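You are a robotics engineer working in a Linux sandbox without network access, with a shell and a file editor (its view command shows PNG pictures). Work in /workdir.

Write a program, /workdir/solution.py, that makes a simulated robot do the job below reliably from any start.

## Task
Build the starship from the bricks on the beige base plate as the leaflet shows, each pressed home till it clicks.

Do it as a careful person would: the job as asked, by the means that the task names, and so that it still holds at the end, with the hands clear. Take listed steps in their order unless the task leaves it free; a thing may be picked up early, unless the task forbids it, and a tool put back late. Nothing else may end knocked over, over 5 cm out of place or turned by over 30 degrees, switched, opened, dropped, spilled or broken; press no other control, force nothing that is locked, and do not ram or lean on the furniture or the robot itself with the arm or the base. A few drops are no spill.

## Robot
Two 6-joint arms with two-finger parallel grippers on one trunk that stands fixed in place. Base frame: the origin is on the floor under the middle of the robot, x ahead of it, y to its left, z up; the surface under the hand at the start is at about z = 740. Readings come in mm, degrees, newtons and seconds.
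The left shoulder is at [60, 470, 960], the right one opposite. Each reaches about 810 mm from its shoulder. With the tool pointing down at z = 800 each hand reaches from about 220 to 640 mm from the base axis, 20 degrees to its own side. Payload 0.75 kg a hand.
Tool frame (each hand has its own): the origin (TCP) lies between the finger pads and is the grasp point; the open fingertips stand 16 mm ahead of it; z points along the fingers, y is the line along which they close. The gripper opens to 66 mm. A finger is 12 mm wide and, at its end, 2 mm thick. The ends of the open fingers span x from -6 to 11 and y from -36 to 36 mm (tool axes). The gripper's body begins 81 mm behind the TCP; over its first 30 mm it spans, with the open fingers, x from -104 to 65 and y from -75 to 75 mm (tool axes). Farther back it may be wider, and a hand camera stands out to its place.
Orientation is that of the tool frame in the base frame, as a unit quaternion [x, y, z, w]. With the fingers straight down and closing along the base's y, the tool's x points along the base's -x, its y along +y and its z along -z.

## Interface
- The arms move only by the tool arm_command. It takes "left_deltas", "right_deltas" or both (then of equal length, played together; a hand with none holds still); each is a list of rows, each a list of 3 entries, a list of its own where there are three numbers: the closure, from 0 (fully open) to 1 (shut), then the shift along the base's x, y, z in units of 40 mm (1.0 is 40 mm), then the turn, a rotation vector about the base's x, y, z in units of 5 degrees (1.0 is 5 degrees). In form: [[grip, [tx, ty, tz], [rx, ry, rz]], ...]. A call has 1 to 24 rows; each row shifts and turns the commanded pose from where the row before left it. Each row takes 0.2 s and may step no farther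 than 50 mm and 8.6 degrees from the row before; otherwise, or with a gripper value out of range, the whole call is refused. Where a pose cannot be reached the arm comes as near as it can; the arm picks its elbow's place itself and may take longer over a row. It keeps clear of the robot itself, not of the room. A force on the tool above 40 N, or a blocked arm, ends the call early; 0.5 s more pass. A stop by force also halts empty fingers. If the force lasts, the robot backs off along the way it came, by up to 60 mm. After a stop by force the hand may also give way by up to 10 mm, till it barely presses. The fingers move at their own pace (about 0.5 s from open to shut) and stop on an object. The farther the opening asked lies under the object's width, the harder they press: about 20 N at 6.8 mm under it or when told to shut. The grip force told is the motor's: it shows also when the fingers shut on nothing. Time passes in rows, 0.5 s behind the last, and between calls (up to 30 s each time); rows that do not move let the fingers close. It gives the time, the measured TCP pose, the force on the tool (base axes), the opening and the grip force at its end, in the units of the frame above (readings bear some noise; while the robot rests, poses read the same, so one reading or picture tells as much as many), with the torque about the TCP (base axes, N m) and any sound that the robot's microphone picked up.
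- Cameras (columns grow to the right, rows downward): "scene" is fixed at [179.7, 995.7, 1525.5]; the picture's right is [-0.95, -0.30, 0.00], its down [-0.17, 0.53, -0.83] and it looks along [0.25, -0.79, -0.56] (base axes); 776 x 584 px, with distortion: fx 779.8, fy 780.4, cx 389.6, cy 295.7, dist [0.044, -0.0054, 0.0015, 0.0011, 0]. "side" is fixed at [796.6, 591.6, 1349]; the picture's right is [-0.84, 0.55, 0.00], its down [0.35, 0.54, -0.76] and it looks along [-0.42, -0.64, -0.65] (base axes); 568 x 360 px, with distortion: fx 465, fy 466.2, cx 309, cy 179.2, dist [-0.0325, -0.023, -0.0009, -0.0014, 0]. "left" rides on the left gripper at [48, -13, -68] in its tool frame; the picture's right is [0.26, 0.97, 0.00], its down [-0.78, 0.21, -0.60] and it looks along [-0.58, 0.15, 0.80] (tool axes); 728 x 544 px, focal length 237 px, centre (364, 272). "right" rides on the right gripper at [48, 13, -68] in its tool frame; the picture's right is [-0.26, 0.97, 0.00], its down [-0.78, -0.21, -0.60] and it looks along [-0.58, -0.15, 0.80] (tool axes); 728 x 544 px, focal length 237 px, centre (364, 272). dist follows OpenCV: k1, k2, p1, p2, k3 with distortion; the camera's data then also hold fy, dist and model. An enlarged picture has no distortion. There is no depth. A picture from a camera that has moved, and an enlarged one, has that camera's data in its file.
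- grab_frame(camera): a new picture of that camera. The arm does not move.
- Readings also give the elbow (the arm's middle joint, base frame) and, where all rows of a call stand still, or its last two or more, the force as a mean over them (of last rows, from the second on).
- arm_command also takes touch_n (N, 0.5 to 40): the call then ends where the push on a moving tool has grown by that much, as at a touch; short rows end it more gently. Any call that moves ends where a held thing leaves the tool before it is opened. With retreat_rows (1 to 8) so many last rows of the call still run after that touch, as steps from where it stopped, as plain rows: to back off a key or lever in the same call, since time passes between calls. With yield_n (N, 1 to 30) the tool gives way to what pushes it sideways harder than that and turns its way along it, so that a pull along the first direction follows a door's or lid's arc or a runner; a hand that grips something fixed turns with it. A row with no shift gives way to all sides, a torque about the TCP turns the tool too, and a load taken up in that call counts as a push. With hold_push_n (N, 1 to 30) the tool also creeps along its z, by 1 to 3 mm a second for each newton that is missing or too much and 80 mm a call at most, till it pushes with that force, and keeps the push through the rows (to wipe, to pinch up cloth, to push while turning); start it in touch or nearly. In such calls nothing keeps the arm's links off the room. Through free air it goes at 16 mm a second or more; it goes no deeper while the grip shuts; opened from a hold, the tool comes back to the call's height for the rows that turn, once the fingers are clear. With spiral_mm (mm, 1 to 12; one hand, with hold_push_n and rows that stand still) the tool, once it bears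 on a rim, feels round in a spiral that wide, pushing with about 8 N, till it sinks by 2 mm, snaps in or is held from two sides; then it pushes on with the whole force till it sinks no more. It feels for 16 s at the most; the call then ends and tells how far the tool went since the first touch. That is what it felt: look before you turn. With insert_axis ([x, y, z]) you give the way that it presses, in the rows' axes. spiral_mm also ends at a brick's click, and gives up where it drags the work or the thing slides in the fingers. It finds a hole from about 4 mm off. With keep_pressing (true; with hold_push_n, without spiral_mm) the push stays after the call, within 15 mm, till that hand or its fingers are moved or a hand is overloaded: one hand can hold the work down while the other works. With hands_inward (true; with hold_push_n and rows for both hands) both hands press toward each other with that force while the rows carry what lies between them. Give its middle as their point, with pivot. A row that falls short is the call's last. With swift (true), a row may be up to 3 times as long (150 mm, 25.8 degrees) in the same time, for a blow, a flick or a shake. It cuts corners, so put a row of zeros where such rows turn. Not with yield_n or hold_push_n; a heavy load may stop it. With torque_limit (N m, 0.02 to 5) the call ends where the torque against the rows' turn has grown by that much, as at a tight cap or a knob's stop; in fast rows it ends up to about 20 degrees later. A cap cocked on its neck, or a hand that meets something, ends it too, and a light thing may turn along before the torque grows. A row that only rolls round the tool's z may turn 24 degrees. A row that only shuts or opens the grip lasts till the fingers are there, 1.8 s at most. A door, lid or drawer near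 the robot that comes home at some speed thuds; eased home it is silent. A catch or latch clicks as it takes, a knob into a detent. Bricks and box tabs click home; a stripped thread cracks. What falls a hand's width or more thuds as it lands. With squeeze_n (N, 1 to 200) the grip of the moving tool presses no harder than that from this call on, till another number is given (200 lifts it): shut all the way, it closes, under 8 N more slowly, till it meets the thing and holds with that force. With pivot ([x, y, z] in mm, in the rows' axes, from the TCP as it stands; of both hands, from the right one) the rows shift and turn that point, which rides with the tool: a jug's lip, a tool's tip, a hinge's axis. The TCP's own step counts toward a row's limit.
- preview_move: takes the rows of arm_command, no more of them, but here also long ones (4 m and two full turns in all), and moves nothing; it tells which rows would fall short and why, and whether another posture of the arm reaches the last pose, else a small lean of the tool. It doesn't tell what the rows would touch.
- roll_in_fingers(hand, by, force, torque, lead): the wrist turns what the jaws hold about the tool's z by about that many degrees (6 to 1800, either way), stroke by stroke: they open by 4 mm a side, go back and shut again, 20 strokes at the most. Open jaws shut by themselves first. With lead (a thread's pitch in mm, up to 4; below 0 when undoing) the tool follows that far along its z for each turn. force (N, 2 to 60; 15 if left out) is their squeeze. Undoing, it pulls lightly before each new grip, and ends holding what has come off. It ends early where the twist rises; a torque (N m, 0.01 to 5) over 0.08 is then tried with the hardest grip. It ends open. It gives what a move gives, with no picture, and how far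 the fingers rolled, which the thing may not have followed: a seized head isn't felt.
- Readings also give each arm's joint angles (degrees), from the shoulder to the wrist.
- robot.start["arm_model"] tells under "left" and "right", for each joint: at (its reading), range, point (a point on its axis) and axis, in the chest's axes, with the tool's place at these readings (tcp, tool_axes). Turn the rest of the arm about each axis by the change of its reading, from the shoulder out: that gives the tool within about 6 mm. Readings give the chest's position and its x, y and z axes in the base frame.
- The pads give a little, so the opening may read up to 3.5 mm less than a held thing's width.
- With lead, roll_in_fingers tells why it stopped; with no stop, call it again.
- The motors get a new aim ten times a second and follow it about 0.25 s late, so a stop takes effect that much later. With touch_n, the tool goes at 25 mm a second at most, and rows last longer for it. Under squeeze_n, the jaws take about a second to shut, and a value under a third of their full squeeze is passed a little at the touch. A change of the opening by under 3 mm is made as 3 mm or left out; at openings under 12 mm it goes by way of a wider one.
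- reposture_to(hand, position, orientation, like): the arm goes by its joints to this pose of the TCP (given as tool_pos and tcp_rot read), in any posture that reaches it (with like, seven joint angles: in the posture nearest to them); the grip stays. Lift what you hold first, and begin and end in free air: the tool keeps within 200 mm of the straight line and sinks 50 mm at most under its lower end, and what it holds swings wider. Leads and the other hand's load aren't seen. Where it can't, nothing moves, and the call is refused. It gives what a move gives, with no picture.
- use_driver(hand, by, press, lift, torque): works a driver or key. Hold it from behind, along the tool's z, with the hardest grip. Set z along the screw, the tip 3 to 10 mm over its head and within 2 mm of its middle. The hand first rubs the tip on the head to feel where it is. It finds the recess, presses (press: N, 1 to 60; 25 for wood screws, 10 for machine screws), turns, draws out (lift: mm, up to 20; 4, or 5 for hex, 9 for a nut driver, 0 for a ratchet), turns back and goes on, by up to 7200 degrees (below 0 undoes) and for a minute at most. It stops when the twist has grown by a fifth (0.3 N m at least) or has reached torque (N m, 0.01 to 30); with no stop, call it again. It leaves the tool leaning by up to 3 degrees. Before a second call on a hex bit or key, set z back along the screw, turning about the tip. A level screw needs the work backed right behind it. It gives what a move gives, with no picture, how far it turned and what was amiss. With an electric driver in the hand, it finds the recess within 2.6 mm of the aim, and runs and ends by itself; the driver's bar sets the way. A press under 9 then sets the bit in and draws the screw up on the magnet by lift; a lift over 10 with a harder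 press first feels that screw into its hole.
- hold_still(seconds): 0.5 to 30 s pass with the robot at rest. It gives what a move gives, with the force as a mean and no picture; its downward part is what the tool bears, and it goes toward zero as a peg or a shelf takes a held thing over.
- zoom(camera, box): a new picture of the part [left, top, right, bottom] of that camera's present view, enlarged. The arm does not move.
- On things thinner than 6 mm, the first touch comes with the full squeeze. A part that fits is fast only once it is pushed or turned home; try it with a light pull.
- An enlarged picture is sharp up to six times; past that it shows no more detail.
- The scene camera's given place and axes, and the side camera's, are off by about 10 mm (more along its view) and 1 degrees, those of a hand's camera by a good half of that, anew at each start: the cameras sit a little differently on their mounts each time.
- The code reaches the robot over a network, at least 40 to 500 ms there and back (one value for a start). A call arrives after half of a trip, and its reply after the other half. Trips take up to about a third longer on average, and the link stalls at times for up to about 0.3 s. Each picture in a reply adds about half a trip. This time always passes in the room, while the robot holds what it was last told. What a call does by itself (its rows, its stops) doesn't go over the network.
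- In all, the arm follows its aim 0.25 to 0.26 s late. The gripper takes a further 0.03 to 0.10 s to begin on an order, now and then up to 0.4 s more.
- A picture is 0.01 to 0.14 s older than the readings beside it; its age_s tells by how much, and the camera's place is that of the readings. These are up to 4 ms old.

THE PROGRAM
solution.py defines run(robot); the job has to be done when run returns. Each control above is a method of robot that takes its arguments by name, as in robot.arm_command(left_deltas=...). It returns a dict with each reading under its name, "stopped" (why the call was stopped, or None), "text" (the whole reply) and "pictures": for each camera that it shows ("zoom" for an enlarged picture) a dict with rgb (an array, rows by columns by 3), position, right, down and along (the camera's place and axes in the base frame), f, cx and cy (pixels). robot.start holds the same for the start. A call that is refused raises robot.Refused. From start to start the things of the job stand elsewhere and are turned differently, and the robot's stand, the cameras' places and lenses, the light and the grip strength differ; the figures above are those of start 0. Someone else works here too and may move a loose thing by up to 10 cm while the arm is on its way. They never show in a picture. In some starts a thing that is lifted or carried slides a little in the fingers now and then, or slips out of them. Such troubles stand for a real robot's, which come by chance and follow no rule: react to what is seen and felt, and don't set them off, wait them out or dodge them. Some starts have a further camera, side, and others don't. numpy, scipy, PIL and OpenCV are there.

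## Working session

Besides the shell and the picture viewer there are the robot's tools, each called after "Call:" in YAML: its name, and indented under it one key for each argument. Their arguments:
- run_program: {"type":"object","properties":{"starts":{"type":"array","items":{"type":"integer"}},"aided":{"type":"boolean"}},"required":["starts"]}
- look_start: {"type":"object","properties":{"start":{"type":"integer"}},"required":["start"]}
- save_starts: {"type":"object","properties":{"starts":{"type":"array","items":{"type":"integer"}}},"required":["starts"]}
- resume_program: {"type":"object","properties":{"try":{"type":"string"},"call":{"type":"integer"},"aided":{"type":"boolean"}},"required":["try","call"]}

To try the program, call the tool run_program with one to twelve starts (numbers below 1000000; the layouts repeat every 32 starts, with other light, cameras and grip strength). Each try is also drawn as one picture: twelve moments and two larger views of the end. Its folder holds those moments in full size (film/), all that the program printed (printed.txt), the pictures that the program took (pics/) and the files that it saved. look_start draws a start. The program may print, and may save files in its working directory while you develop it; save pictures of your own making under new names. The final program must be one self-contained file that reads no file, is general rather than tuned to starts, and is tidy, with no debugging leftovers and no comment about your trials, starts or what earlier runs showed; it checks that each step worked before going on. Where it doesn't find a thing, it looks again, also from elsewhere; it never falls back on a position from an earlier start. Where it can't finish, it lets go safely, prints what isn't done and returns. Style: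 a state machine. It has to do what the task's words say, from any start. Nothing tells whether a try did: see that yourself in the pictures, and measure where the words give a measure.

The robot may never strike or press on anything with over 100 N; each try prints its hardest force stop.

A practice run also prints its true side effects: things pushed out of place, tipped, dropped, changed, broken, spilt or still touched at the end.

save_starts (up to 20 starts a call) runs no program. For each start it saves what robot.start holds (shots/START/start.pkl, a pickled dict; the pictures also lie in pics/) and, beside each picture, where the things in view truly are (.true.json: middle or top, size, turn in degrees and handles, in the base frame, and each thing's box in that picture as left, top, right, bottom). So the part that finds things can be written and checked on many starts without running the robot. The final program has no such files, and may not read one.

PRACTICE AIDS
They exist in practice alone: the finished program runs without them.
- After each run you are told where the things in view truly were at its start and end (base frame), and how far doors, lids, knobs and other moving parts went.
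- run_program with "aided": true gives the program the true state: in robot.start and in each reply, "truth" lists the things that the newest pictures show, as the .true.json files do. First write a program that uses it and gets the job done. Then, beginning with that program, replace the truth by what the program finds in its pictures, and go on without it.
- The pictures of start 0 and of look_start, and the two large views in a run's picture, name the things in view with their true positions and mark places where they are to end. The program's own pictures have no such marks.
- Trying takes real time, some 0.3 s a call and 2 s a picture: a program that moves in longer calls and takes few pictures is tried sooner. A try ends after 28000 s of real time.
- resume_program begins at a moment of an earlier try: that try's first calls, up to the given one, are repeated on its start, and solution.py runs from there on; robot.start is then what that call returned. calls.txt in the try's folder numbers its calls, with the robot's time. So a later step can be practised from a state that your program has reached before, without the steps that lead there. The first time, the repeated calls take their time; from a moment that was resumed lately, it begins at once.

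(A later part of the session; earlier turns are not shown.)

View /tmp/a.png

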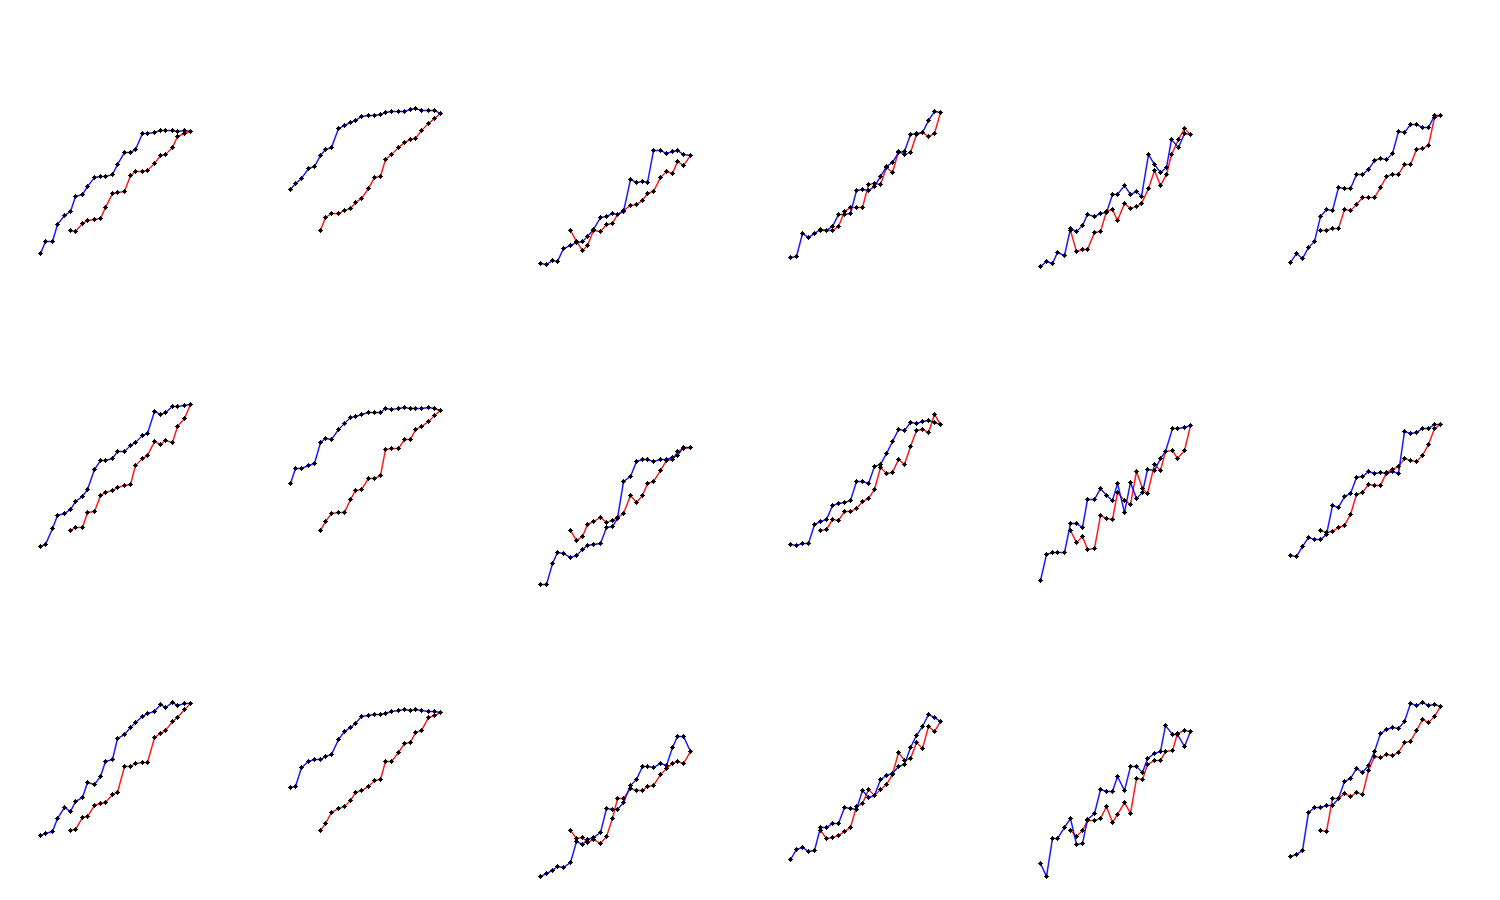

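```bash
cd /workdir; ls; wc -l src/*.py dev/*.py; cat build.sh; cat src/a_base.py src/b_shapes.py
```

```text
__pycache__
build.sh
dev
leaflet.png
pics
runs
shots
solution.py
src
start0
truth.py
   85 src/a_base.py
  138 src/b_shapes.py
  224 src/c_picture.py
  287 src/d_arm.py
  142 src/e_finding.py
   43 dev/base0.py
   42 dev/coll.py
   15 dev/data.py
   19 dev/env.py
   11 dev/err1.py
   26 dev/err2.py
  149 dev/exp1.py
   24 dev/exp2.py
   61 dev/fing1.py
   19 dev/id2.py
   16 dev/ident.py
   28 dev/kin0.py
   14 dev/mont.py
   37 dev/plate1.py
   33 dev/trace.py
   13 dev/truth.py
 1426 total
#!/bin/bash
# usage: build.sh [dev files appended after src]
cd /workdir; cat src/*.py "$@" > solution.py; python3 -m py_compile solution.py && wc -l solution.py
import itertools
from dataclasses import dataclass, field

import cv2
import numpy as np
from scipy.optimize import least_squares
from scipy.spatial import ConvexHull
from scipy.spatial.transform import Rotation

# ---------------------------------------------------------------------------
# Poses (4 x 4 matrices, mm) and angles (degrees)
# ---------------------------------------------------------------------------

X, Y, Z = np.eye(3)


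def unit(v):
    v = np.asarray(v, float)
    return v / np.maximum(np.linalg.norm(v, axis=-1, keepdims=True), 1e-9)


def turn(vector):
    """Rotation matrix of a rotation vector in degrees."""
    return cv2.Rodrigues(np.radians(np.asarray(vector, float)))[0]


def turn_of(rotation):
    """Rotation vector, in degrees, of a rotation matrix."""
    return Rotation.from_matrix(rotation).as_rotvec(degrees=True)


def pose(rotation=None, place=(0, 0, 0)):
    result = np.eye(4)
    if rotation is not None:
        result[:3, :3] = rotation
    result[:3, 3] = place
    return result


def inverse(p):
    return pose(p[:3, :3].T, -p[:3, :3].T @ p[:3, 3])


def apply(p, points):
    return np.asarray(points, float) @ p[:3, :3].T + p[:3, 3]


def nudged(p, step):
    """The pose shifted by step[:3] and turned about its own origin by step[3:], in the outer axes."""
    return pose(turn(step[3:]) @ p[:3, :3], p[:3, 3] + step[:3])


def shifted(p, shift):
    return pose(p[:3, :3], p[:3, 3] + shift)


def difference(a, b):
    """The step that nudges pose b onto pose a."""
    return np.r_[a[:3, 3] - b[:3, 3], turn_of(a[:3, :3] @ b[:3, :3].T)]


def heading_of(v):
    return np.degrees(np.arctan2(v[1], v[0]))


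def angle_between(a, b):
    return np.degrees(np.arccos(np.clip(unit(a) @ unit(b), -1, 1)))


def wrap(angle):
    return (angle + 180) % 360 - 180


def turn_onto(a, b):
    """The smallest rotation that takes direction a to direction b."""
    axis = np.cross(a, b)
    if np.linalg.norm(axis) < 1e-9:
        axis = np.cross(a, X if abs(unit(a)[0]) < 0.9 else Y)
    return turn(unit(axis) * angle_between(a, b))


def tool_rotation(heading, tilt=0.0):
    """Fingers down and tilted toward the heading, closing across it."""
    return turn(Z * heading) @ turn(-Y * tilt) @ np.diag([-1.0, 1.0, -1.0])


# ---------------------------------------------------------------------------
# Shapes: the edges that a camera can see of a brick, the plate or a finger
# ---------------------------------------------------------------------------

PITCH, HEIGHT, STUD_RADIUS, STUD_HEIGHT = 8.0, 9.6, 2.4, 1.7
PLATE_STUDS, PLATE_THICKNESS = 14, 3.2
WALL, LIP, PLAY = 1.3, 1.7, 0.1


class Solid:
    """A convex body with studs on top, and points along its edges."""

    def __init__(self, corners, studs=(), smooth=False, spacing=1.0):
        self.corners = np.array(corners, float)
        self.low, self.high = self.corners.min(0), self.corners.max(0)
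        self.studs = np.array(studs, float).reshape(-1, 2)
        self.smooth = smooth
        hull = ConvexHull(self.corners)
        self.planes = np.unique(hull.equations.round(6), axis=0)
        self.rows = []
        for s, (simplex, around) in enumerate(zip(hull.simplices, hull.neighbors)):
            for k, other in enumerate(around):
                first, second = hull.equations[[s, other], :3]
                if other > s and first @ second < 0.97:
                    self.add_line(*self.corners[np.delete(simplex, k)], first, second, spacing)
        top = self.high[2]
        for x, y in self.studs:
            self.add_circle((x, y, top + STUD_HEIGHT), STUD_RADIUS, Z)
            self.add_circle((x, y, top), STUD_RADIUS, Z, hollow=True)
        self.gather()

    def add_line(self, a, b, first, second, spacing=1.0, detail=False):
        a, b = np.array(a, float), np.array(b, float)
        length = np.linalg.norm(b - a)
        count = max(1, round(length / spacing))
        for t in (np.arange(count) + 0.5) / count:
            self.rows.append([*(a + t * (b - a)), *(b - a) / length, *first, *second, length / count, False, detail])

    def add_circle(self, middle, radius, facing, hollow=False, walled=True, count=12):
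        for a in np.arange(count) * 2 * np.pi / count:
            out = np.array([np.cos(a), np.sin(a), 0])
            self.rows.append([*(middle + radius * out), -out[1], out[0], 0, *facing, *(out if walled else facing),
                              2 * np.pi * radius / count, hollow, True])

    def gather(self):
        rows = np.array(self.rows, float)
        self.points, self.tangents, self.first, self.second = (rows[:, k:k + 3] for k in (0, 3, 6, 9))
        self.lengths, self.hollow, self.detail = rows[:, 12], rows[:, 13] > 0, rows[:, 14] > 0

    def hides(self, eye, points, margin=0.0):
        """Which of the points lie behind this body, seen from the eye (all in its own frame)."""
        normals, offsets = self.planes[:, :3], self.planes[:, 3] - margin
        at_point, at_eye = points @ normals.T + offsets + 0.05, normals @ eye + offsets + 0.05
        crossing = at_point / np.where(np.abs(at_point - at_eye) < 1e-9, 1e-9, at_point - at_eye)
        enter = np.where(at_point > at_eye, crossing, 0).max(1).clip(min=0)
        leave = np.where(at_point <= at_eye, crossing, 1).min(1).clip(max=1)
        return enter < leave

    def studs_hide(self, eye, points):
        """Which of the points lie behind one of the studs."""
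        hidden = np.zeros(len(points), bool)
        if not 0 < len(self.studs) <= 12:
            return hidden
        rays = eye - points
        rise = np.where(np.abs(rays[:, 2]) < 1e-6, 1e-6, rays[:, 2])
        for height in (0.5, 1.1, STUD_HEIGHT - 0.05):
            t = (self.high[2] + height - points[:, 2]) / rise
            spots = points[:, None, :2] + (t[:, None] * rays[:, :2])[:, None] - self.studs
            hidden |= (t > 0) & ((spots ** 2).sum(2).min(1) < (STUD_RADIUS - 0.1) ** 2)
        return hidden

    def edges(self, eye):
        """Points, tangents, weights and 'is a detail' of the edges that face the eye (in the body's frame)."""
        rays = unit(eye - self.points)
        a, b = (self.first * rays).sum(1), (self.second * rays).sum(1)
        seen = np.where(self.hollow, np.minimum(a, b) > 0.15, np.maximum(a, b) > 0.03)
        seen[seen] = ~(self.hides(eye, self.points[seen]) | self.studs_hide(eye, self.points[seen]))
        far_rim_of_stud = self.detail & (b < 0) & (a > 0.3)
        weights = self.lengths * np.linalg.norm(np.cross(self.tangents, rays), axis=1)
        weights *= np.where(far_rim_of_stud, 0.4, 1.0)
        found = self.points[seen], self.tangents[seen], weights[seen], self.detail[seen]
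        reach = np.linalg.norm(eye[:2])
        if not self.smooth or reach < 2 * self.high[0]:
            return found
        angles = np.arctan2(eye[1], eye[0]) + np.array([-1, 1]) * np.arccos(self.high[0] / reach)
        flanks = np.array([[self.high[0] * np.cos(t), self.high[0] * np.sin(t), z]
                           for t in angles for z in np.linspace(self.low[2] + 0.6, self.high[2] - 0.6, 8)])
        extra = flanks, np.tile(Z, (16, 1)), np.full(16, 1.2 * reach / np.linalg.norm(eye)), np.zeros(16, bool)
        return tuple(np.concatenate(pair) for pair in zip(found, extra))


def box_corners(low, high):
    return np.array(list(itertools.product(*zip(low, high))), float)


def stud_grid(along, across):
    return [((i - (along - 1) / 2) * PITCH, (j - (across - 1) / 2) * PITCH)
            for i in range(along) for j in range(across)]


def brick_shape(length, form):
    """A brick two studs wide. Its origin is the middle of its body; a slope falls toward +x."""
    x, y, z = length * PITCH / 2 - PLAY, PITCH - PLAY, HEIGHT / 2
    studs = stud_grid(length, 2)
    if form == "round":
        ring = np.arange(40) * np.pi / 20
        corners = [(y * np.cos(a), y * np.sin(a), h) for a in ring for h in (-z, z)]
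    elif form == "slope":
        profile = [(-x, -z), (x, -z), (x, LIP - z), (PITCH - x - PLAY, z), (-x, z)]
        corners, studs = [(u, v, w) for u, w in profile for v in (-y, y)], studs[:2]
    else:
        corners = box_corners((-x, -y, -z), (x, y, z))
    shape = Solid(corners, studs, smooth=form == "round")
    if form == "round":
        shape.add_circle((0, 0, -z), y - WALL, -Z, walled=False, count=32)
    else:
        inner = np.array([(1, 1), (-1, 1), (-1, -1), (1, -1)]) * (x - WALL, y - WALL)
        for a, b in zip(inner, np.roll(inner, 1, axis=0)):
            shape.add_line((*a, -z), (*b, -z), -Z, -Z, detail=True)
    for (u, _), radius in itertools.product(stud_grid(length - 1, 1), (3.25, STUD_RADIUS)):
        shape.add_circle((u, 0, -z), radius, -Z, walled=False)
    shape.gather()
    shape.form, shape.length = form, length
    shape.symmetry = 1 if form == "slope" else 4 if length == 2 else 2
    shape.extremes = np.vstack([shape.corners, shape.points[shape.points[:, 2] > z + 1]])
    return shape


SHAPES = {
    "2x2": brick_shape(2, "box"), "2x3": brick_shape(3, "box"), "2x4": brick_shape(4, "box"),
    "2x6": brick_shape(6, "box"), "2x2 slope": brick_shape(2, "slope"), "2x3 slope": brick_shape(3, "slope"),
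    "round": brick_shape(2, "round"),
}
PLATE_HALF = PLATE_STUDS * PITCH / 2 - PLAY
PLATE = Solid(box_corners((-PLATE_HALF, -PLATE_HALF, -PLATE_THICKNESS), (PLATE_HALF, PLATE_HALF, 0)),
              stud_grid(PLATE_STUDS, PLATE_STUDS))
```

```bash
cd /workdir; cat src/c_picture.py
```

```text
# ---------------------------------------------------------------------------
# Pictures, and fitting shapes to their edges
# ---------------------------------------------------------------------------


def sample(image, spots):
    """Values of the image at an array (..., 2) of pixel places; zero outside."""
    flat = np.float32(spots).reshape(-1, 2)
    rows = np.pad(flat, ((0, -len(flat) % 512 + 512), (0, 0))).reshape(-1, 512, 2)
    values = cv2.remap(image, rows, None, cv2.INTER_LINEAR, borderMode=cv2.BORDER_CONSTANT)
    return values.reshape(-1, *image.shape[2:])[:len(flat)].reshape(*spots.shape[:-1], *image.shape[2:])


def brightened(rgb):
    """The image with its dark tones spread out."""
    return np.float32(255 * (np.arange(256) / 255) ** 0.7)[rgb]


class Picture:
    """An image with its pinhole camera; 'free' marks the pixels that show the scene."""

    def __init__(self, rgb, focal, centre, camera, free=None):
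        self.rgb, self.focal, self.centre, self.camera = rgb, focal, np.array(centre, float), camera
        self.size = np.array(rgb.shape[1::-1])
        self.free = np.ones(rgb.shape[:2], np.uint8) if free is None else free
        self._slopes = None

    @property
    def eye(self):
        return self.camera[:3, 3]

    def unmasked(self):
        return Picture(self.rgb, self.focal, self.centre, self.camera)

    def matrix(self):
        return np.array([[self.focal, 0, self.centre[0]], [0, self.focal, self.centre[1]], [0, 0, 1]])

    def project(self, points):
        local = apply(inverse(self.camera), points)
        return local[..., :2] / np.maximum(local[..., 2:], 1e-3) * self.focal + self.centre

    def ray(self, pixel):
        flat = (np.asarray(pixel, float) - self.centre) / self.focal
        return np.concatenate([flat, np.ones_like(flat[..., :1])], -1) @ self.camera[:3, :3].T

    def on_level(self, pixel, height):
        ray = self.ray(pixel)
        return self.eye + ray * (height - self.eye[2]) / ray[..., 2:]

    def shows(self, points):
        return sample(self.free, self.project(points)) > 0

    def scale_at(self, point):
        """Pixels per mm at a point."""
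        return self.focal / max(apply(inverse(self.camera), point)[2], 1.0)

    def redrawn(self, camera, focal, centre, size, scale):
        """The view from the same eye with other axes and another lens; scale is new pixels per old pixel."""
        new = Picture(np.zeros((size[1], size[0], 3), np.float32), focal, centre, camera)
        warp = new.matrix() @ camera[:3, :3].T @ self.camera[:3, :3] @ np.linalg.inv(self.matrix())
        source = np.float32(self.rgb)
        if scale < 0.9:
            source = cv2.GaussianBlur(source, (0, 0), 0.45 / scale)
        new.rgb = cv2.warpPerspective(source, warp, size, flags=cv2.INTER_CUBIC, borderMode=cv2.BORDER_REPLICATE)
        new.free = cv2.warpPerspective(self.free, warp, size, flags=cv2.INTER_NEAREST)
        return new

    def aimed(self, point, radius, scale):
        """A cut-out that looks straight at a point, so many mm around it, at so many pixels per mm."""
        rotation = turn_onto(self.camera[:3, 2], unit(point - self.eye)) @ self.camera[:3, :3]
        half = int(radius * scale)
        return self.redrawn(pose(rotation, self.eye), scale * np.linalg.norm(point - self.eye), (half, half),
                            (2 * half + 1, 2 * half + 1), scale / self.scale_at(point))

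    def slopes(self):
        """The colour gradients along columns and rows, in units of the picture's grain."""
        if self._slopes is None:
            smooth = cv2.GaussianBlur(np.float32(self.rgb), (0, 0), 1.0)
            slopes = [cv2.Sobel(smooth, cv2.CV_32F, *order, scale=1 / 8) for order in ((1, 0), (0, 1))]
            slopes = [g - cv2.GaussianBlur(np.clip(g, -1.5, 1.5), (0, 0), 4) for g in slopes]
            size = np.sqrt((slopes[0] ** 2 + slopes[1] ** 2).sum(2))[self.free > 0]
            grain = max(np.percentile(size, 35), 0.25) if size.size else 1.0
            self._slopes = [g / grain for g in slopes]
        return self._slopes

    def edge_strength(self, spots, normals):
        """How sharply the colour changes along the normals, and not across them. spots: (n, steps, 3, 2)."""
        gx, gy = (sample(g, spots).mean(2) for g in self.slopes())
        nx, ny = normals[:, 0, None, None], normals[:, 1, None, None]
        along, across = ((gx * nx + gy * ny) ** 2).sum(2), ((gy * nx - gx * ny) ** 2).sum(2)
        return np.sqrt(np.maximum(along - 2 * across, 0))


def belief(strength):
    """From 0 (grain) to 1 (surely an edge)."""
    return strength ** 2 / (strength ** 2 + 9)


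def visible_edges(picture, parts, where, blockers=(), details=True):
    """Edge points of a group of (solid, pose in the group) that the picture shows, in the group's frame."""
    eye = apply(inverse(where), picture.eye)
    others = [(s, inverse(p), 0.0) for s, p in parts] + [(s, inverse(p) @ where, m) for s, p, m in blockers]
    found = []
    for index, (solid, local) in enumerate(parts):
        points, tangents, weights, detail = solid.edges(apply(inverse(local), eye))
        points, tangents = apply(local, points), tangents @ local[:3, :3].T
        keep = picture.shows(apply(where, points)) & (details | ~detail)
        for k, (other, into, margin) in enumerate(others):
            if k != index and keep.any():
                keep[keep] = ~other.hides(apply(into, eye), apply(into, points[keep]), margin)
        found.append((points[keep], tangents[keep], weights[keep], detail[keep], np.full(keep.sum(), index)))
    return [np.concatenate(column) for column in zip(*found)]


def search_edges(picture, points, tangents, reach):
    """For each point: its pixel, the edge's normal, and the offset and belief of the best edge within reach."""
    pixels = picture.project(points)
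    along = unit(picture.project(points + 0.1 * tangents) - pixels)
    normals = np.c_[-along[:, 1], along[:, 0]]
    steps = np.arange(-np.ceil(reach) - 1, np.ceil(reach) + 2)
    spots = (pixels[:, None, None] + steps[None, :, None, None] * normals[:, None, None]
             + np.array([-1.5, 0, 1.5])[None, None, :, None] * along[:, None, None])
    strength = picture.edge_strength(spots, normals)
    before, here, after = strength[:, :-2], strength[:, 1:-1], strength[:, 2:]
    offsets = steps[1:-1] + (0.5 * (after - before) / np.maximum(2 * here - before - after, 1e-6)).clip(-0.5, 0.5)
    beliefs = belief(here) * (here >= before) * (here >= after)
    best = (beliefs * here ** 0.15 * np.exp(-(offsets / reach) ** 2)).argmax(1)
    rows = np.arange(len(points))
    return pixels, normals, offsets[rows, best], beliefs[rows, best]


def pixel_rates(picture, points, normals):
    """How far each point moves along its normal in the picture per mm of shift along the outer axes."""
    local = apply(inverse(picture.camera), points)
    rates = np.c_[normals, -(normals * local[:, :2]).sum(1) / local[:, 2]] * picture.focal / local[:, 2:]
    return rates @ picture.camera[:3, :3].T


@dataclass
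class Fit:
    pose: np.ndarray
    score: float = -1e9     # mm of edge found, less a toll for what is missing
    share: float = 0.0      # part of all edges that is found
    outline: float = 0.0    # the same for the bodies' own edges, without studs
    by_part: dict = field(default_factory=dict)


def rate_pose(picture, parts, where, blockers=(), slack=0.25):
    """How well the edges of the parts, at this pose, lie on edges in the picture."""
    points, tangents, weights, detail, owner = visible_edges(picture, parts, where, blockers)
    if len(points) < 8:
        return Fit(where)
    reach = max(1.2, slack * picture.scale_at(where[:3, 3]))
    _, _, offsets, beliefs = search_edges(picture, apply(where, points), tangents @ where[:3, :3].T, 1.5 * reach)
    found = beliefs * np.exp(-0.5 * (offsets / reach) ** 2)

    def share(chosen):
        return (weights * found)[chosen].sum() / max(weights[chosen].sum(), 1e-6)

    by_part = {k: (share(owner == k), weights[owner == k].sum()) for k in np.unique(owner)}
    return Fit(where, (weights * (found - 0.4)).sum(), share(owner >= 0), share(~detail), by_part)


def fit_pose(picture, parts, where, spread, reaches, blockers=(), prior=None, details=True):
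    """Moves a group of solids till its edges lie on the picture's.

    spread: how far (mm, degrees; six numbers or a stiffness matrix) the pose may be from the prior.
    reaches: how far, in mm, edges are looked for in each round.
    """
    prior = where if prior is None else prior
    stiffness = np.diag(1 / np.square(spread)) if np.ndim(spread) == 1 else spread
    scale = picture.scale_at(where[:3, 3])
    for reach in reaches:
        local, tangents, weights, _, _ = visible_edges(picture, parts, where, blockers, details)
        if len(local) < 8:
            return Fit(where)
        reach, points = max(1.5, reach * scale), apply(where, local)
        _, normals, offsets, beliefs = search_edges(picture, points, tangents @ where[:3, :3].T, reach)
        rates = pixel_rates(picture, points, normals)
        jacobian = np.c_[rates, np.radians(np.cross(points - where[:3, 3], rates))]
        step, drift = np.zeros(6), difference(where, prior)
        for tolerance in reach * np.array([0.7, 0.4, 0.25, 0.2]):
            misfit = (offsets - jacobian @ step) / max(tolerance, 0.5)
            trust = weights * beliefs ** 2 / (1 + misfit ** 2) ** 2 / max(1.0, 0.4 * reach) ** 2
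            step = np.linalg.solve(jacobian.T * trust @ jacobian + stiffness,
                                   jacobian.T @ (trust * offsets) - stiffness @ drift)
        where = nudged(where, step)
    return rate_pose(picture, parts, where, blockers)


class EdgeMaps:
    """A picture's edges, sorted by direction and widened, for trying many poses at once."""
    DIRECTIONS = 12

    def __init__(self, picture, widen, reach):
        self.picture, self.reach = picture, reach
        gx, gy = picture.slopes()
        xx, xy, yy = (gx * gx).sum(2), (gx * gy).sum(2), (gy * gy).sum(2)
        maps = []
        for a in np.arange(self.DIRECTIONS) * np.pi / self.DIRECTIONS:
            along = xx * np.cos(a) ** 2 + 2 * xy * np.cos(a) * np.sin(a) + yy * np.sin(a) ** 2
            found = belief(np.sqrt(np.maximum(along - 5 * (xx + yy - along), 0))).astype(np.float32)
            if widen > 1:
                found = cv2.dilate(found, np.ones((widen, widen), np.uint8))
            found = (cv2.GaussianBlur(found, (0, 0), 0.7) - 0.4) * picture.free
            maps.append(np.pad(found, reach))
        self.windows = np.lib.stride_tricks.sliding_window_view(np.array(maps), (2 * reach + 1,) * 2, axis=(1, 2))

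    def scores(self, points, tangents, weights):
        """The score of these edge points for each shift of up to 'reach' pixels."""
        pixels = self.picture.project(points)
        along = self.picture.project(points + 0.1 * tangents) - pixels
        direction = np.round(np.arctan2(along[:, 0], -along[:, 1]) / np.pi * self.DIRECTIONS).astype(int)
        pixels = np.round(pixels).astype(int)
        inside = ((pixels >= 0) & (pixels < self.picture.size)).all(1)
        windows = self.windows[direction[inside] % self.DIRECTIONS, pixels[inside, 1], pixels[inside, 0]]
        return np.tensordot(np.float32(weights[inside]), windows, 1)

    def best_shift(self, points, tangents, weights):
        scores = self.scores(points, tangents, weights)
        row, column = np.unravel_index(scores.argmax(), scores.shape)
        return scores[row, column], np.array([column, row]) - self.reach
```

```bash
cd /workdir; cat src/d_arm.py
```

```text
# ---------------------------------------------------------------------------
# The arms
# ---------------------------------------------------------------------------

FULL_OPENING = 66.0
TIP = 16.0                  # the fingers end this far ahead of the TCP
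TIP_X = (-2.17, 7.82)       # and span this part of the tool's x
MAX_STRETCH = 594.0         # from shoulder to wrist
TRAVEL_Z = 850.0
STIFFNESS = np.array([1.6, 4.6, 4.0, 0.6, 1.5, 0.5])        # of each joint, N m a degree
JITTER = np.array([0.09, 0.17, 0.22, 0.13, 0.22, 0.2])      # degrees by which a joint that moves misses
DRIFT = np.array([0.03, 0.02, 0.1, 0.07, 0.15, 0.1])        # and by which one that should stand moves


def finger_corners(opening, side, length=38.0):
    """The wedge at the end of one finger, in the tool frame: four corners at the tip, then four farther back."""
    return np.array([(x, side * (opening / 2 + y), TIP - back)
                     for back in (0.0, length)
                     for x in (TIP_X[0] - 0.358 * back, TIP_X[1] + 0.195 * back)
                     for y in (0.099 * back, 1.61 + 0.45 * back)])


def finger_outline(opening, side):
    """A finger with those of its edges that the hand camera sees."""
    corners = finger_corners(opening, side)
    finger = Solid(corners)
    finger.rows = []
    for a, b, part in ((0, 2, 1.0), (2, 3, 1.0), (0, 4, 1.0), (3, 7, 1.0), (2, 6, 0.6)):
        finger.add_line(corners[a], corners[a] + part * (corners[b] - corners[a]), X, X)
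    finger.gather()
    return finger


class Chain:
    """The kinematics of one arm."""
    MOVING = [0, 1, 3, 4, 5, 6]

    def __init__(self, start, side):
        model, chest = start["arm_model"][side], pose(np.transpose(start["chest axes"]), start["chest position"])
        self.rest, self.range = (np.array(model[key])[self.MOVING] for key in ("at", "range"))
        self.points = apply(chest, model["point"])[self.MOVING]
        self.axes = unit(np.array(model["axis"])[self.MOVING] @ chest[:3, :3].T)
        self.home = chest @ pose(Rotation.from_matrix(np.transpose(model["tool_axes"])).as_matrix(), model["tcp"])
        self.shoulder = self.points[1]
        self.wrist = apply(inverse(self.home), self.points[4])

    def forward(self, joints):
        """The tool's pose, and its step (mm, degrees) for a degree of each joint."""
        moved, axes, points = np.eye(4), [], []
        for axis, point, angle in zip(self.axes, self.points, joints - self.rest):
            axes.append(moved[:3, :3] @ axis)
            points.append(apply(moved, point))
            rotation = turn(axis * angle)
            moved = moved @ pose(rotation, point - rotation @ point)
        tool = moved @ self.home
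        return tool, np.c_[np.radians(np.cross(axes, tool[:3, 3] - points)), axes].T

    def tool(self, joints):
        return self.forward(joints)[0]

    def solve(self, target, seed=None):
        """Joint angles for a pose of the tool."""
        joints = self.first_guess(target) if seed is None else np.array(seed, float)
        for _ in range(30):
            tool, rates = self.forward(joints)
            error = difference(target, tool)
            if np.abs(error).max() < 1e-3:
                break
            step = np.linalg.solve(rates.T @ rates + 1e-4 * np.eye(6), rates.T @ error)
            joints += step * min(1.0, 15 / np.abs(step).max())
        return joints

    def first_guess(self, target):
        joints = self.rest.copy()
        swing = wrap(self.bearing(apply(target, self.wrist)) - self.bearing(self.points[4]))
        roll = wrap(heading_of(target[:3, 1]) - heading_of(self.home[:3, 1]) - swing)
        joints[0] += swing * self.axes[0, 2]
        joints[5] = wrap(joints[5] + roll * self.axes[5, 2])
        return joints

    def bearing(self, point):
        return heading_of(point[:2] - self.shoulder[:2])

    def stretch(self, tool):
        return np.linalg.norm(apply(tool, self.wrist) - self.shoulder)


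class Slack:
    """How far each joint trails its aim: a sag, and a band of friction to either side of it."""
    PRIOR = np.array([[0, -1.1, -0.6, 0, 0, 0], [0.1, 0.85, 0.35, 0.15, 0.2, 0.15]]).T

    def __init__(self):
        self.state = self.PRIOR.copy()
        self.spread = np.array([np.diag([s * s, 0.1 * s * s]) for s in self.state[:, 1]])

    def lead(self, directions):
        return self.state[:, 0] + self.state[:, 1] * directions

    def learn(self, directions, trail, travel):
        """Takes in how far the joints trail after they were asked to go in these directions."""
        self.spread[:, 0, 0] += self.PRIOR[:, 1] ** 2 * min(0.002 + 0.003 * travel, 0.2)
        for k in np.flatnonzero(directions):
            row = np.array([1.0, directions[k]])
            gain = self.spread[k] @ row / (row @ self.spread[k] @ row + JITTER[k] ** 2)
            self.state[k] += gain * np.clip(trail[k] - row @ self.state[k], -0.7, 0.7)
            self.spread[k] -= np.outer(gain, row @ self.spread[k])
        self.state[:, 1] = self.state[:, 1].clip(0.3 * self.PRIOR[:, 1], 2 * self.PRIOR[:, 1])


def camera_pose(data):
    axes = np.transpose([data["right"], data["down"], data["along"]])
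    return pose(Rotation.from_matrix(axes).as_matrix(), data["position"])


class Arm:
    """One arm with its hand and camera. Poses are true ones: the readings, corrected by the calibration."""

    def __init__(self, robot, side):
        self.robot, self.side = robot, side
        self.sign = 1 if side == "left" else -1
        self.chain, self.slack = Chain(robot.start, side), Slack()
        self.offsets, self.grip = np.zeros(6), 0.0
        self.note(robot.start)
        self.aim = self.joints.copy()
        lens = robot.start["pictures"][side]
        self.told_mount = inverse(self.chain.tool(self.joints)) @ camera_pose(lens)
        self.mount = self.told_mount.copy()
        self.lens = Picture(lens["rgb"], lens["f"], (lens["cx"], lens["cy"]), None)

    def note(self, reply):
        """Takes over the readings of a reply."""
        self.reply = reply
        joints = np.array(self.reading("joint angles"))[Chain.MOVING]
        tool, rates = self.chain.forward(joints)
        told = pose(Rotation.from_quat(self.reading("tcp_rot")).as_matrix(), self.reading("tool_pos"))
        self.joints = joints + np.linalg.solve(rates.T @ rates + np.eye(6), rates.T @ difference(told, tool))
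        self.opening = self.reading("grip_width")

    def reading(self, name):
        return self.reply[f"{self.side}_{name}"]

    @property
    def tool(self):
        return self.chain.tool(self.joints + self.offsets)

    def joints_for(self, target, seed=None):
        return self.chain.solve(target, None if seed is None else seed + self.offsets) - self.offsets

    def set_opening(self, opening):
        self.grip = float(np.clip(1 - opening / FULL_OPENING, 0, 1))

    def send(self, steps, **options):
        """Plays steps (mm, degrees) as rows. Tells whether all of them ran."""
        rows = [[self.grip, (step[:3] / 40).tolist(), (step[3:] / 5).tolist()] for step in np.array(steps, float)]
        for first in range(0, len(rows), 24):
            self.note(self.robot.arm_command(**{f"{self.side}_deltas": rows[first:first + 24]}, **options))
            if self.reply["stopped"]:
                self.aim = self.joints + self.slack.lead(0)
                return False
        return True

    def play(self, aims, pause=0, **options):
        """Leads the joints' aims through these angles, one row each."""
        tools = [self.chain.tool(aim) for aim in (self.aim, *aims)]
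        steps = []
        for a, b in zip(tools, tools[1:]):
            step = difference(b, a)
            count = int(max(np.linalg.norm(step[:3]) / 48, np.linalg.norm(step[3:]) / 8.4)) + 1
            steps += [step / count] * count
        self.aim = aims[-1]
        return self.send(steps + [np.zeros(6)] * pause, **options)

    def follow(self, path, learn=True, pause=2, **options):
        """Takes the joints along a path, with each aim leading by its joint's slack."""
        start = self.joints
        directions = np.sign(np.diff([start, *path], axis=0).round(2))
        done = self.play(path + self.slack.lead(directions), pause, **options)
        if done and learn:
            self.slack.learn(directions[-1], self.aim - self.joints, np.abs(self.joints - start)[1:5].sum())
        return done

    def glide(self, target, stride=20.0, **options):
        """Goes straight to the target."""
        start, path = self.tool, [self.joints]
        step = difference(target, start)
        count = int(max(np.linalg.norm(step[:3]) / stride, np.linalg.norm(step[3:]) / 6)) + 1
        for k in range(1, count + 1):
            path.append(self.joints_for(nudged(start, step * k / count), path[-1]))
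        return self.follow(np.array(path[1:]), **options)

    def rates_at(self, point):
        """The step of a point of the tool (given in the tool frame) for a degree of each joint."""
        tool, rates = self.chain.forward(self.joints + self.offsets)
        rates[:3] += np.radians(np.cross(rates[3:].T, tool[:3, :3] @ point)).T
        return rates

    def miss(self, target, point):
        """The step that is left for that point to the target."""
        return difference(target @ pose(None, point), self.tool @ pose(None, point))

    def trim(self, target, point, tolerances, **options):
        """One small correction, by those joints whose move gains more than their jitter costs."""
        rates, error = self.rates_at(point) / np.c_[tolerances], self.miss(target, point) / tolerances
        best = np.inf, None
        for chosen in itertools.product((False, True), repeat=6):
            used = rates * chosen
            change = np.linalg.solve(used.T @ used + 0.05 * np.eye(6), used.T @ error)
            cost = np.square(error - used @ change).sum() + np.square(rates * np.where(chosen, JITTER, DRIFT)).sum()
            if any(chosen) and cost < best[0]:
                best = cost, change
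        return self.follow(np.array([self.joints + best[1]]), pause=1, **options)

    def settle(self, target, point, tolerances, rounds=8, **options):
        """Corrects the pose till the point is within the tolerances (mm and degrees, base axes)."""
        for _ in range(rounds):
            if np.linalg.norm(self.miss(target, point) / tolerances) < 1:
                return True
            if not self.trim(target, point, tolerances, **options):
                break
        return np.linalg.norm(self.miss(target, point) / tolerances) < 1

    def push(self, force, point, shift=(0, 0, 0), rows=1, pause=2):
        """Sets the aims so that the point, after this shift, bears on what it touches with the force (N)."""
        rates = self.rates_at(point)
        torques = np.degrees(rates[:3].T @ force) / 1000
        aim = self.joints + np.linalg.solve(rates, np.r_[shift, 0, 0, 0]) + self.slack.lead(0) + torques / STIFFNESS
        return self.play(np.linspace(self.aim, aim, rows + 1)[1:], pause)

    def swing(self, target):
        """Goes to the target by the joints, through free air."""
        joints = self.joints_for(target)
        self.aim = joints + self.slack.lead(np.sign(joints - self.joints))
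        self.slack.learn(np.zeros(6), None, np.abs(joints - self.joints)[1:5].sum())
        aim = self.chain.tool(self.aim)
        self.note(self.robot.reposture_to(
            hand=self.side, position=aim[:3, 3].tolist(), orientation=Rotation.from_matrix(aim[:3, :3]).as_quat().tolist(),
            like=np.insert(self.aim, 2, 0.0).tolist()))
        return not self.reply["stopped"]

    def move_fingers(self, opening, **options):
        self.set_opening(opening)
        return self.send([np.zeros(6)] * 2, **options)

    def look(self, points):
        """An enlarged picture of the part of the hand camera's view that holds the points."""
        self.lens.camera = self.tool @ self.mount
        size = self.lens.size
        pixels = self.lens.project(points).clip(0, size)
        part = np.clip((np.ptp(pixels, axis=0) / size).max(), 1 / 6, 1)
        corner = np.clip((pixels.min(0) + pixels.max(0) - part * size) / 2, 0, size * (1 - part))
        return self.zoom([*corner, *(corner + part * size)])

    def zoom(self, box):
        data = self.robot.zoom(camera=self.side, box=[int(b) for b in box])["pictures"]["zoom"]
        self.joints = self.chain.solve(camera_pose(data) @ inverse(self.told_mount), self.joints)
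        picture = Picture(brightened(data["rgb"]), data["f"], (data["cx"] - 0.5, data["cy"] - 0.5), self.tool @ self.mount)
        for side in (-1, 1):
            corners = picture.project(apply(self.tool, finger_corners(self.opening, side, 45.0)))
            outline = cv2.convexHull(np.int32(corners.clip(-9999, 9999)))
            cv2.fillConvexPoly(picture.free, outline, 0)
            cv2.polylines(picture.free, [outline], True, 0, int(picture.focal / 60) + 1)
        return picture

    def fingers(self, margin=0.5):
        """The fingers, as things that block the view."""
        return [(Solid(finger_corners(self.opening, side, 45.0), spacing=99), self.tool, margin) for side in (-1, 1)]

    def calibrate_camera(self):
        """Finds the camera's true place on the hand from a picture of the fingers."""
        self.move_fingers(48.0)
        picture = self.look(apply(self.tool, box_corners((-15, -42, -8), (25, 42, 30))))
        picture = Picture(picture.rgb, picture.focal, picture.centre, self.told_mount)
        parts = [(finger_outline(self.opening, side), np.eye(4)) for side in (-1, 1)]
        points, tangents, weights, _, _ = visible_edges(picture, parts, np.eye(4))
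        near_tip = points[:, 2] > 0
        maps, guesses = EdgeMaps(picture, 5, 150), []
        middle, sight = np.array([3.0, 0, 10]), unit([3.0, 0, 10] - picture.eye)
        for depth in np.arange(-21, 22, 3.0):
            score, shift = maps.best_shift(points[near_tip] + depth * sight, tangents[near_tip], weights[near_tip])
            sideways = picture.camera[:3, :2] @ shift / picture.scale_at(middle + depth * sight)
            guesses.append((score, pose(None, depth * sight + sideways)))
        guesses.sort(key=lambda guess: -guess[0])
        fit = max((fit_pose(picture, parts, guess, [8] * 3 + [0.6] * 3, [2.5, 2, 1.5, 1, 0.7, 0.5, 0.4],
                            prior=np.eye(4)) for _, guess in guesses[:4]), key=lambda fit: fit.score)
        self.mount = inverse(fit.pose) @ self.told_mount
        return fit
```

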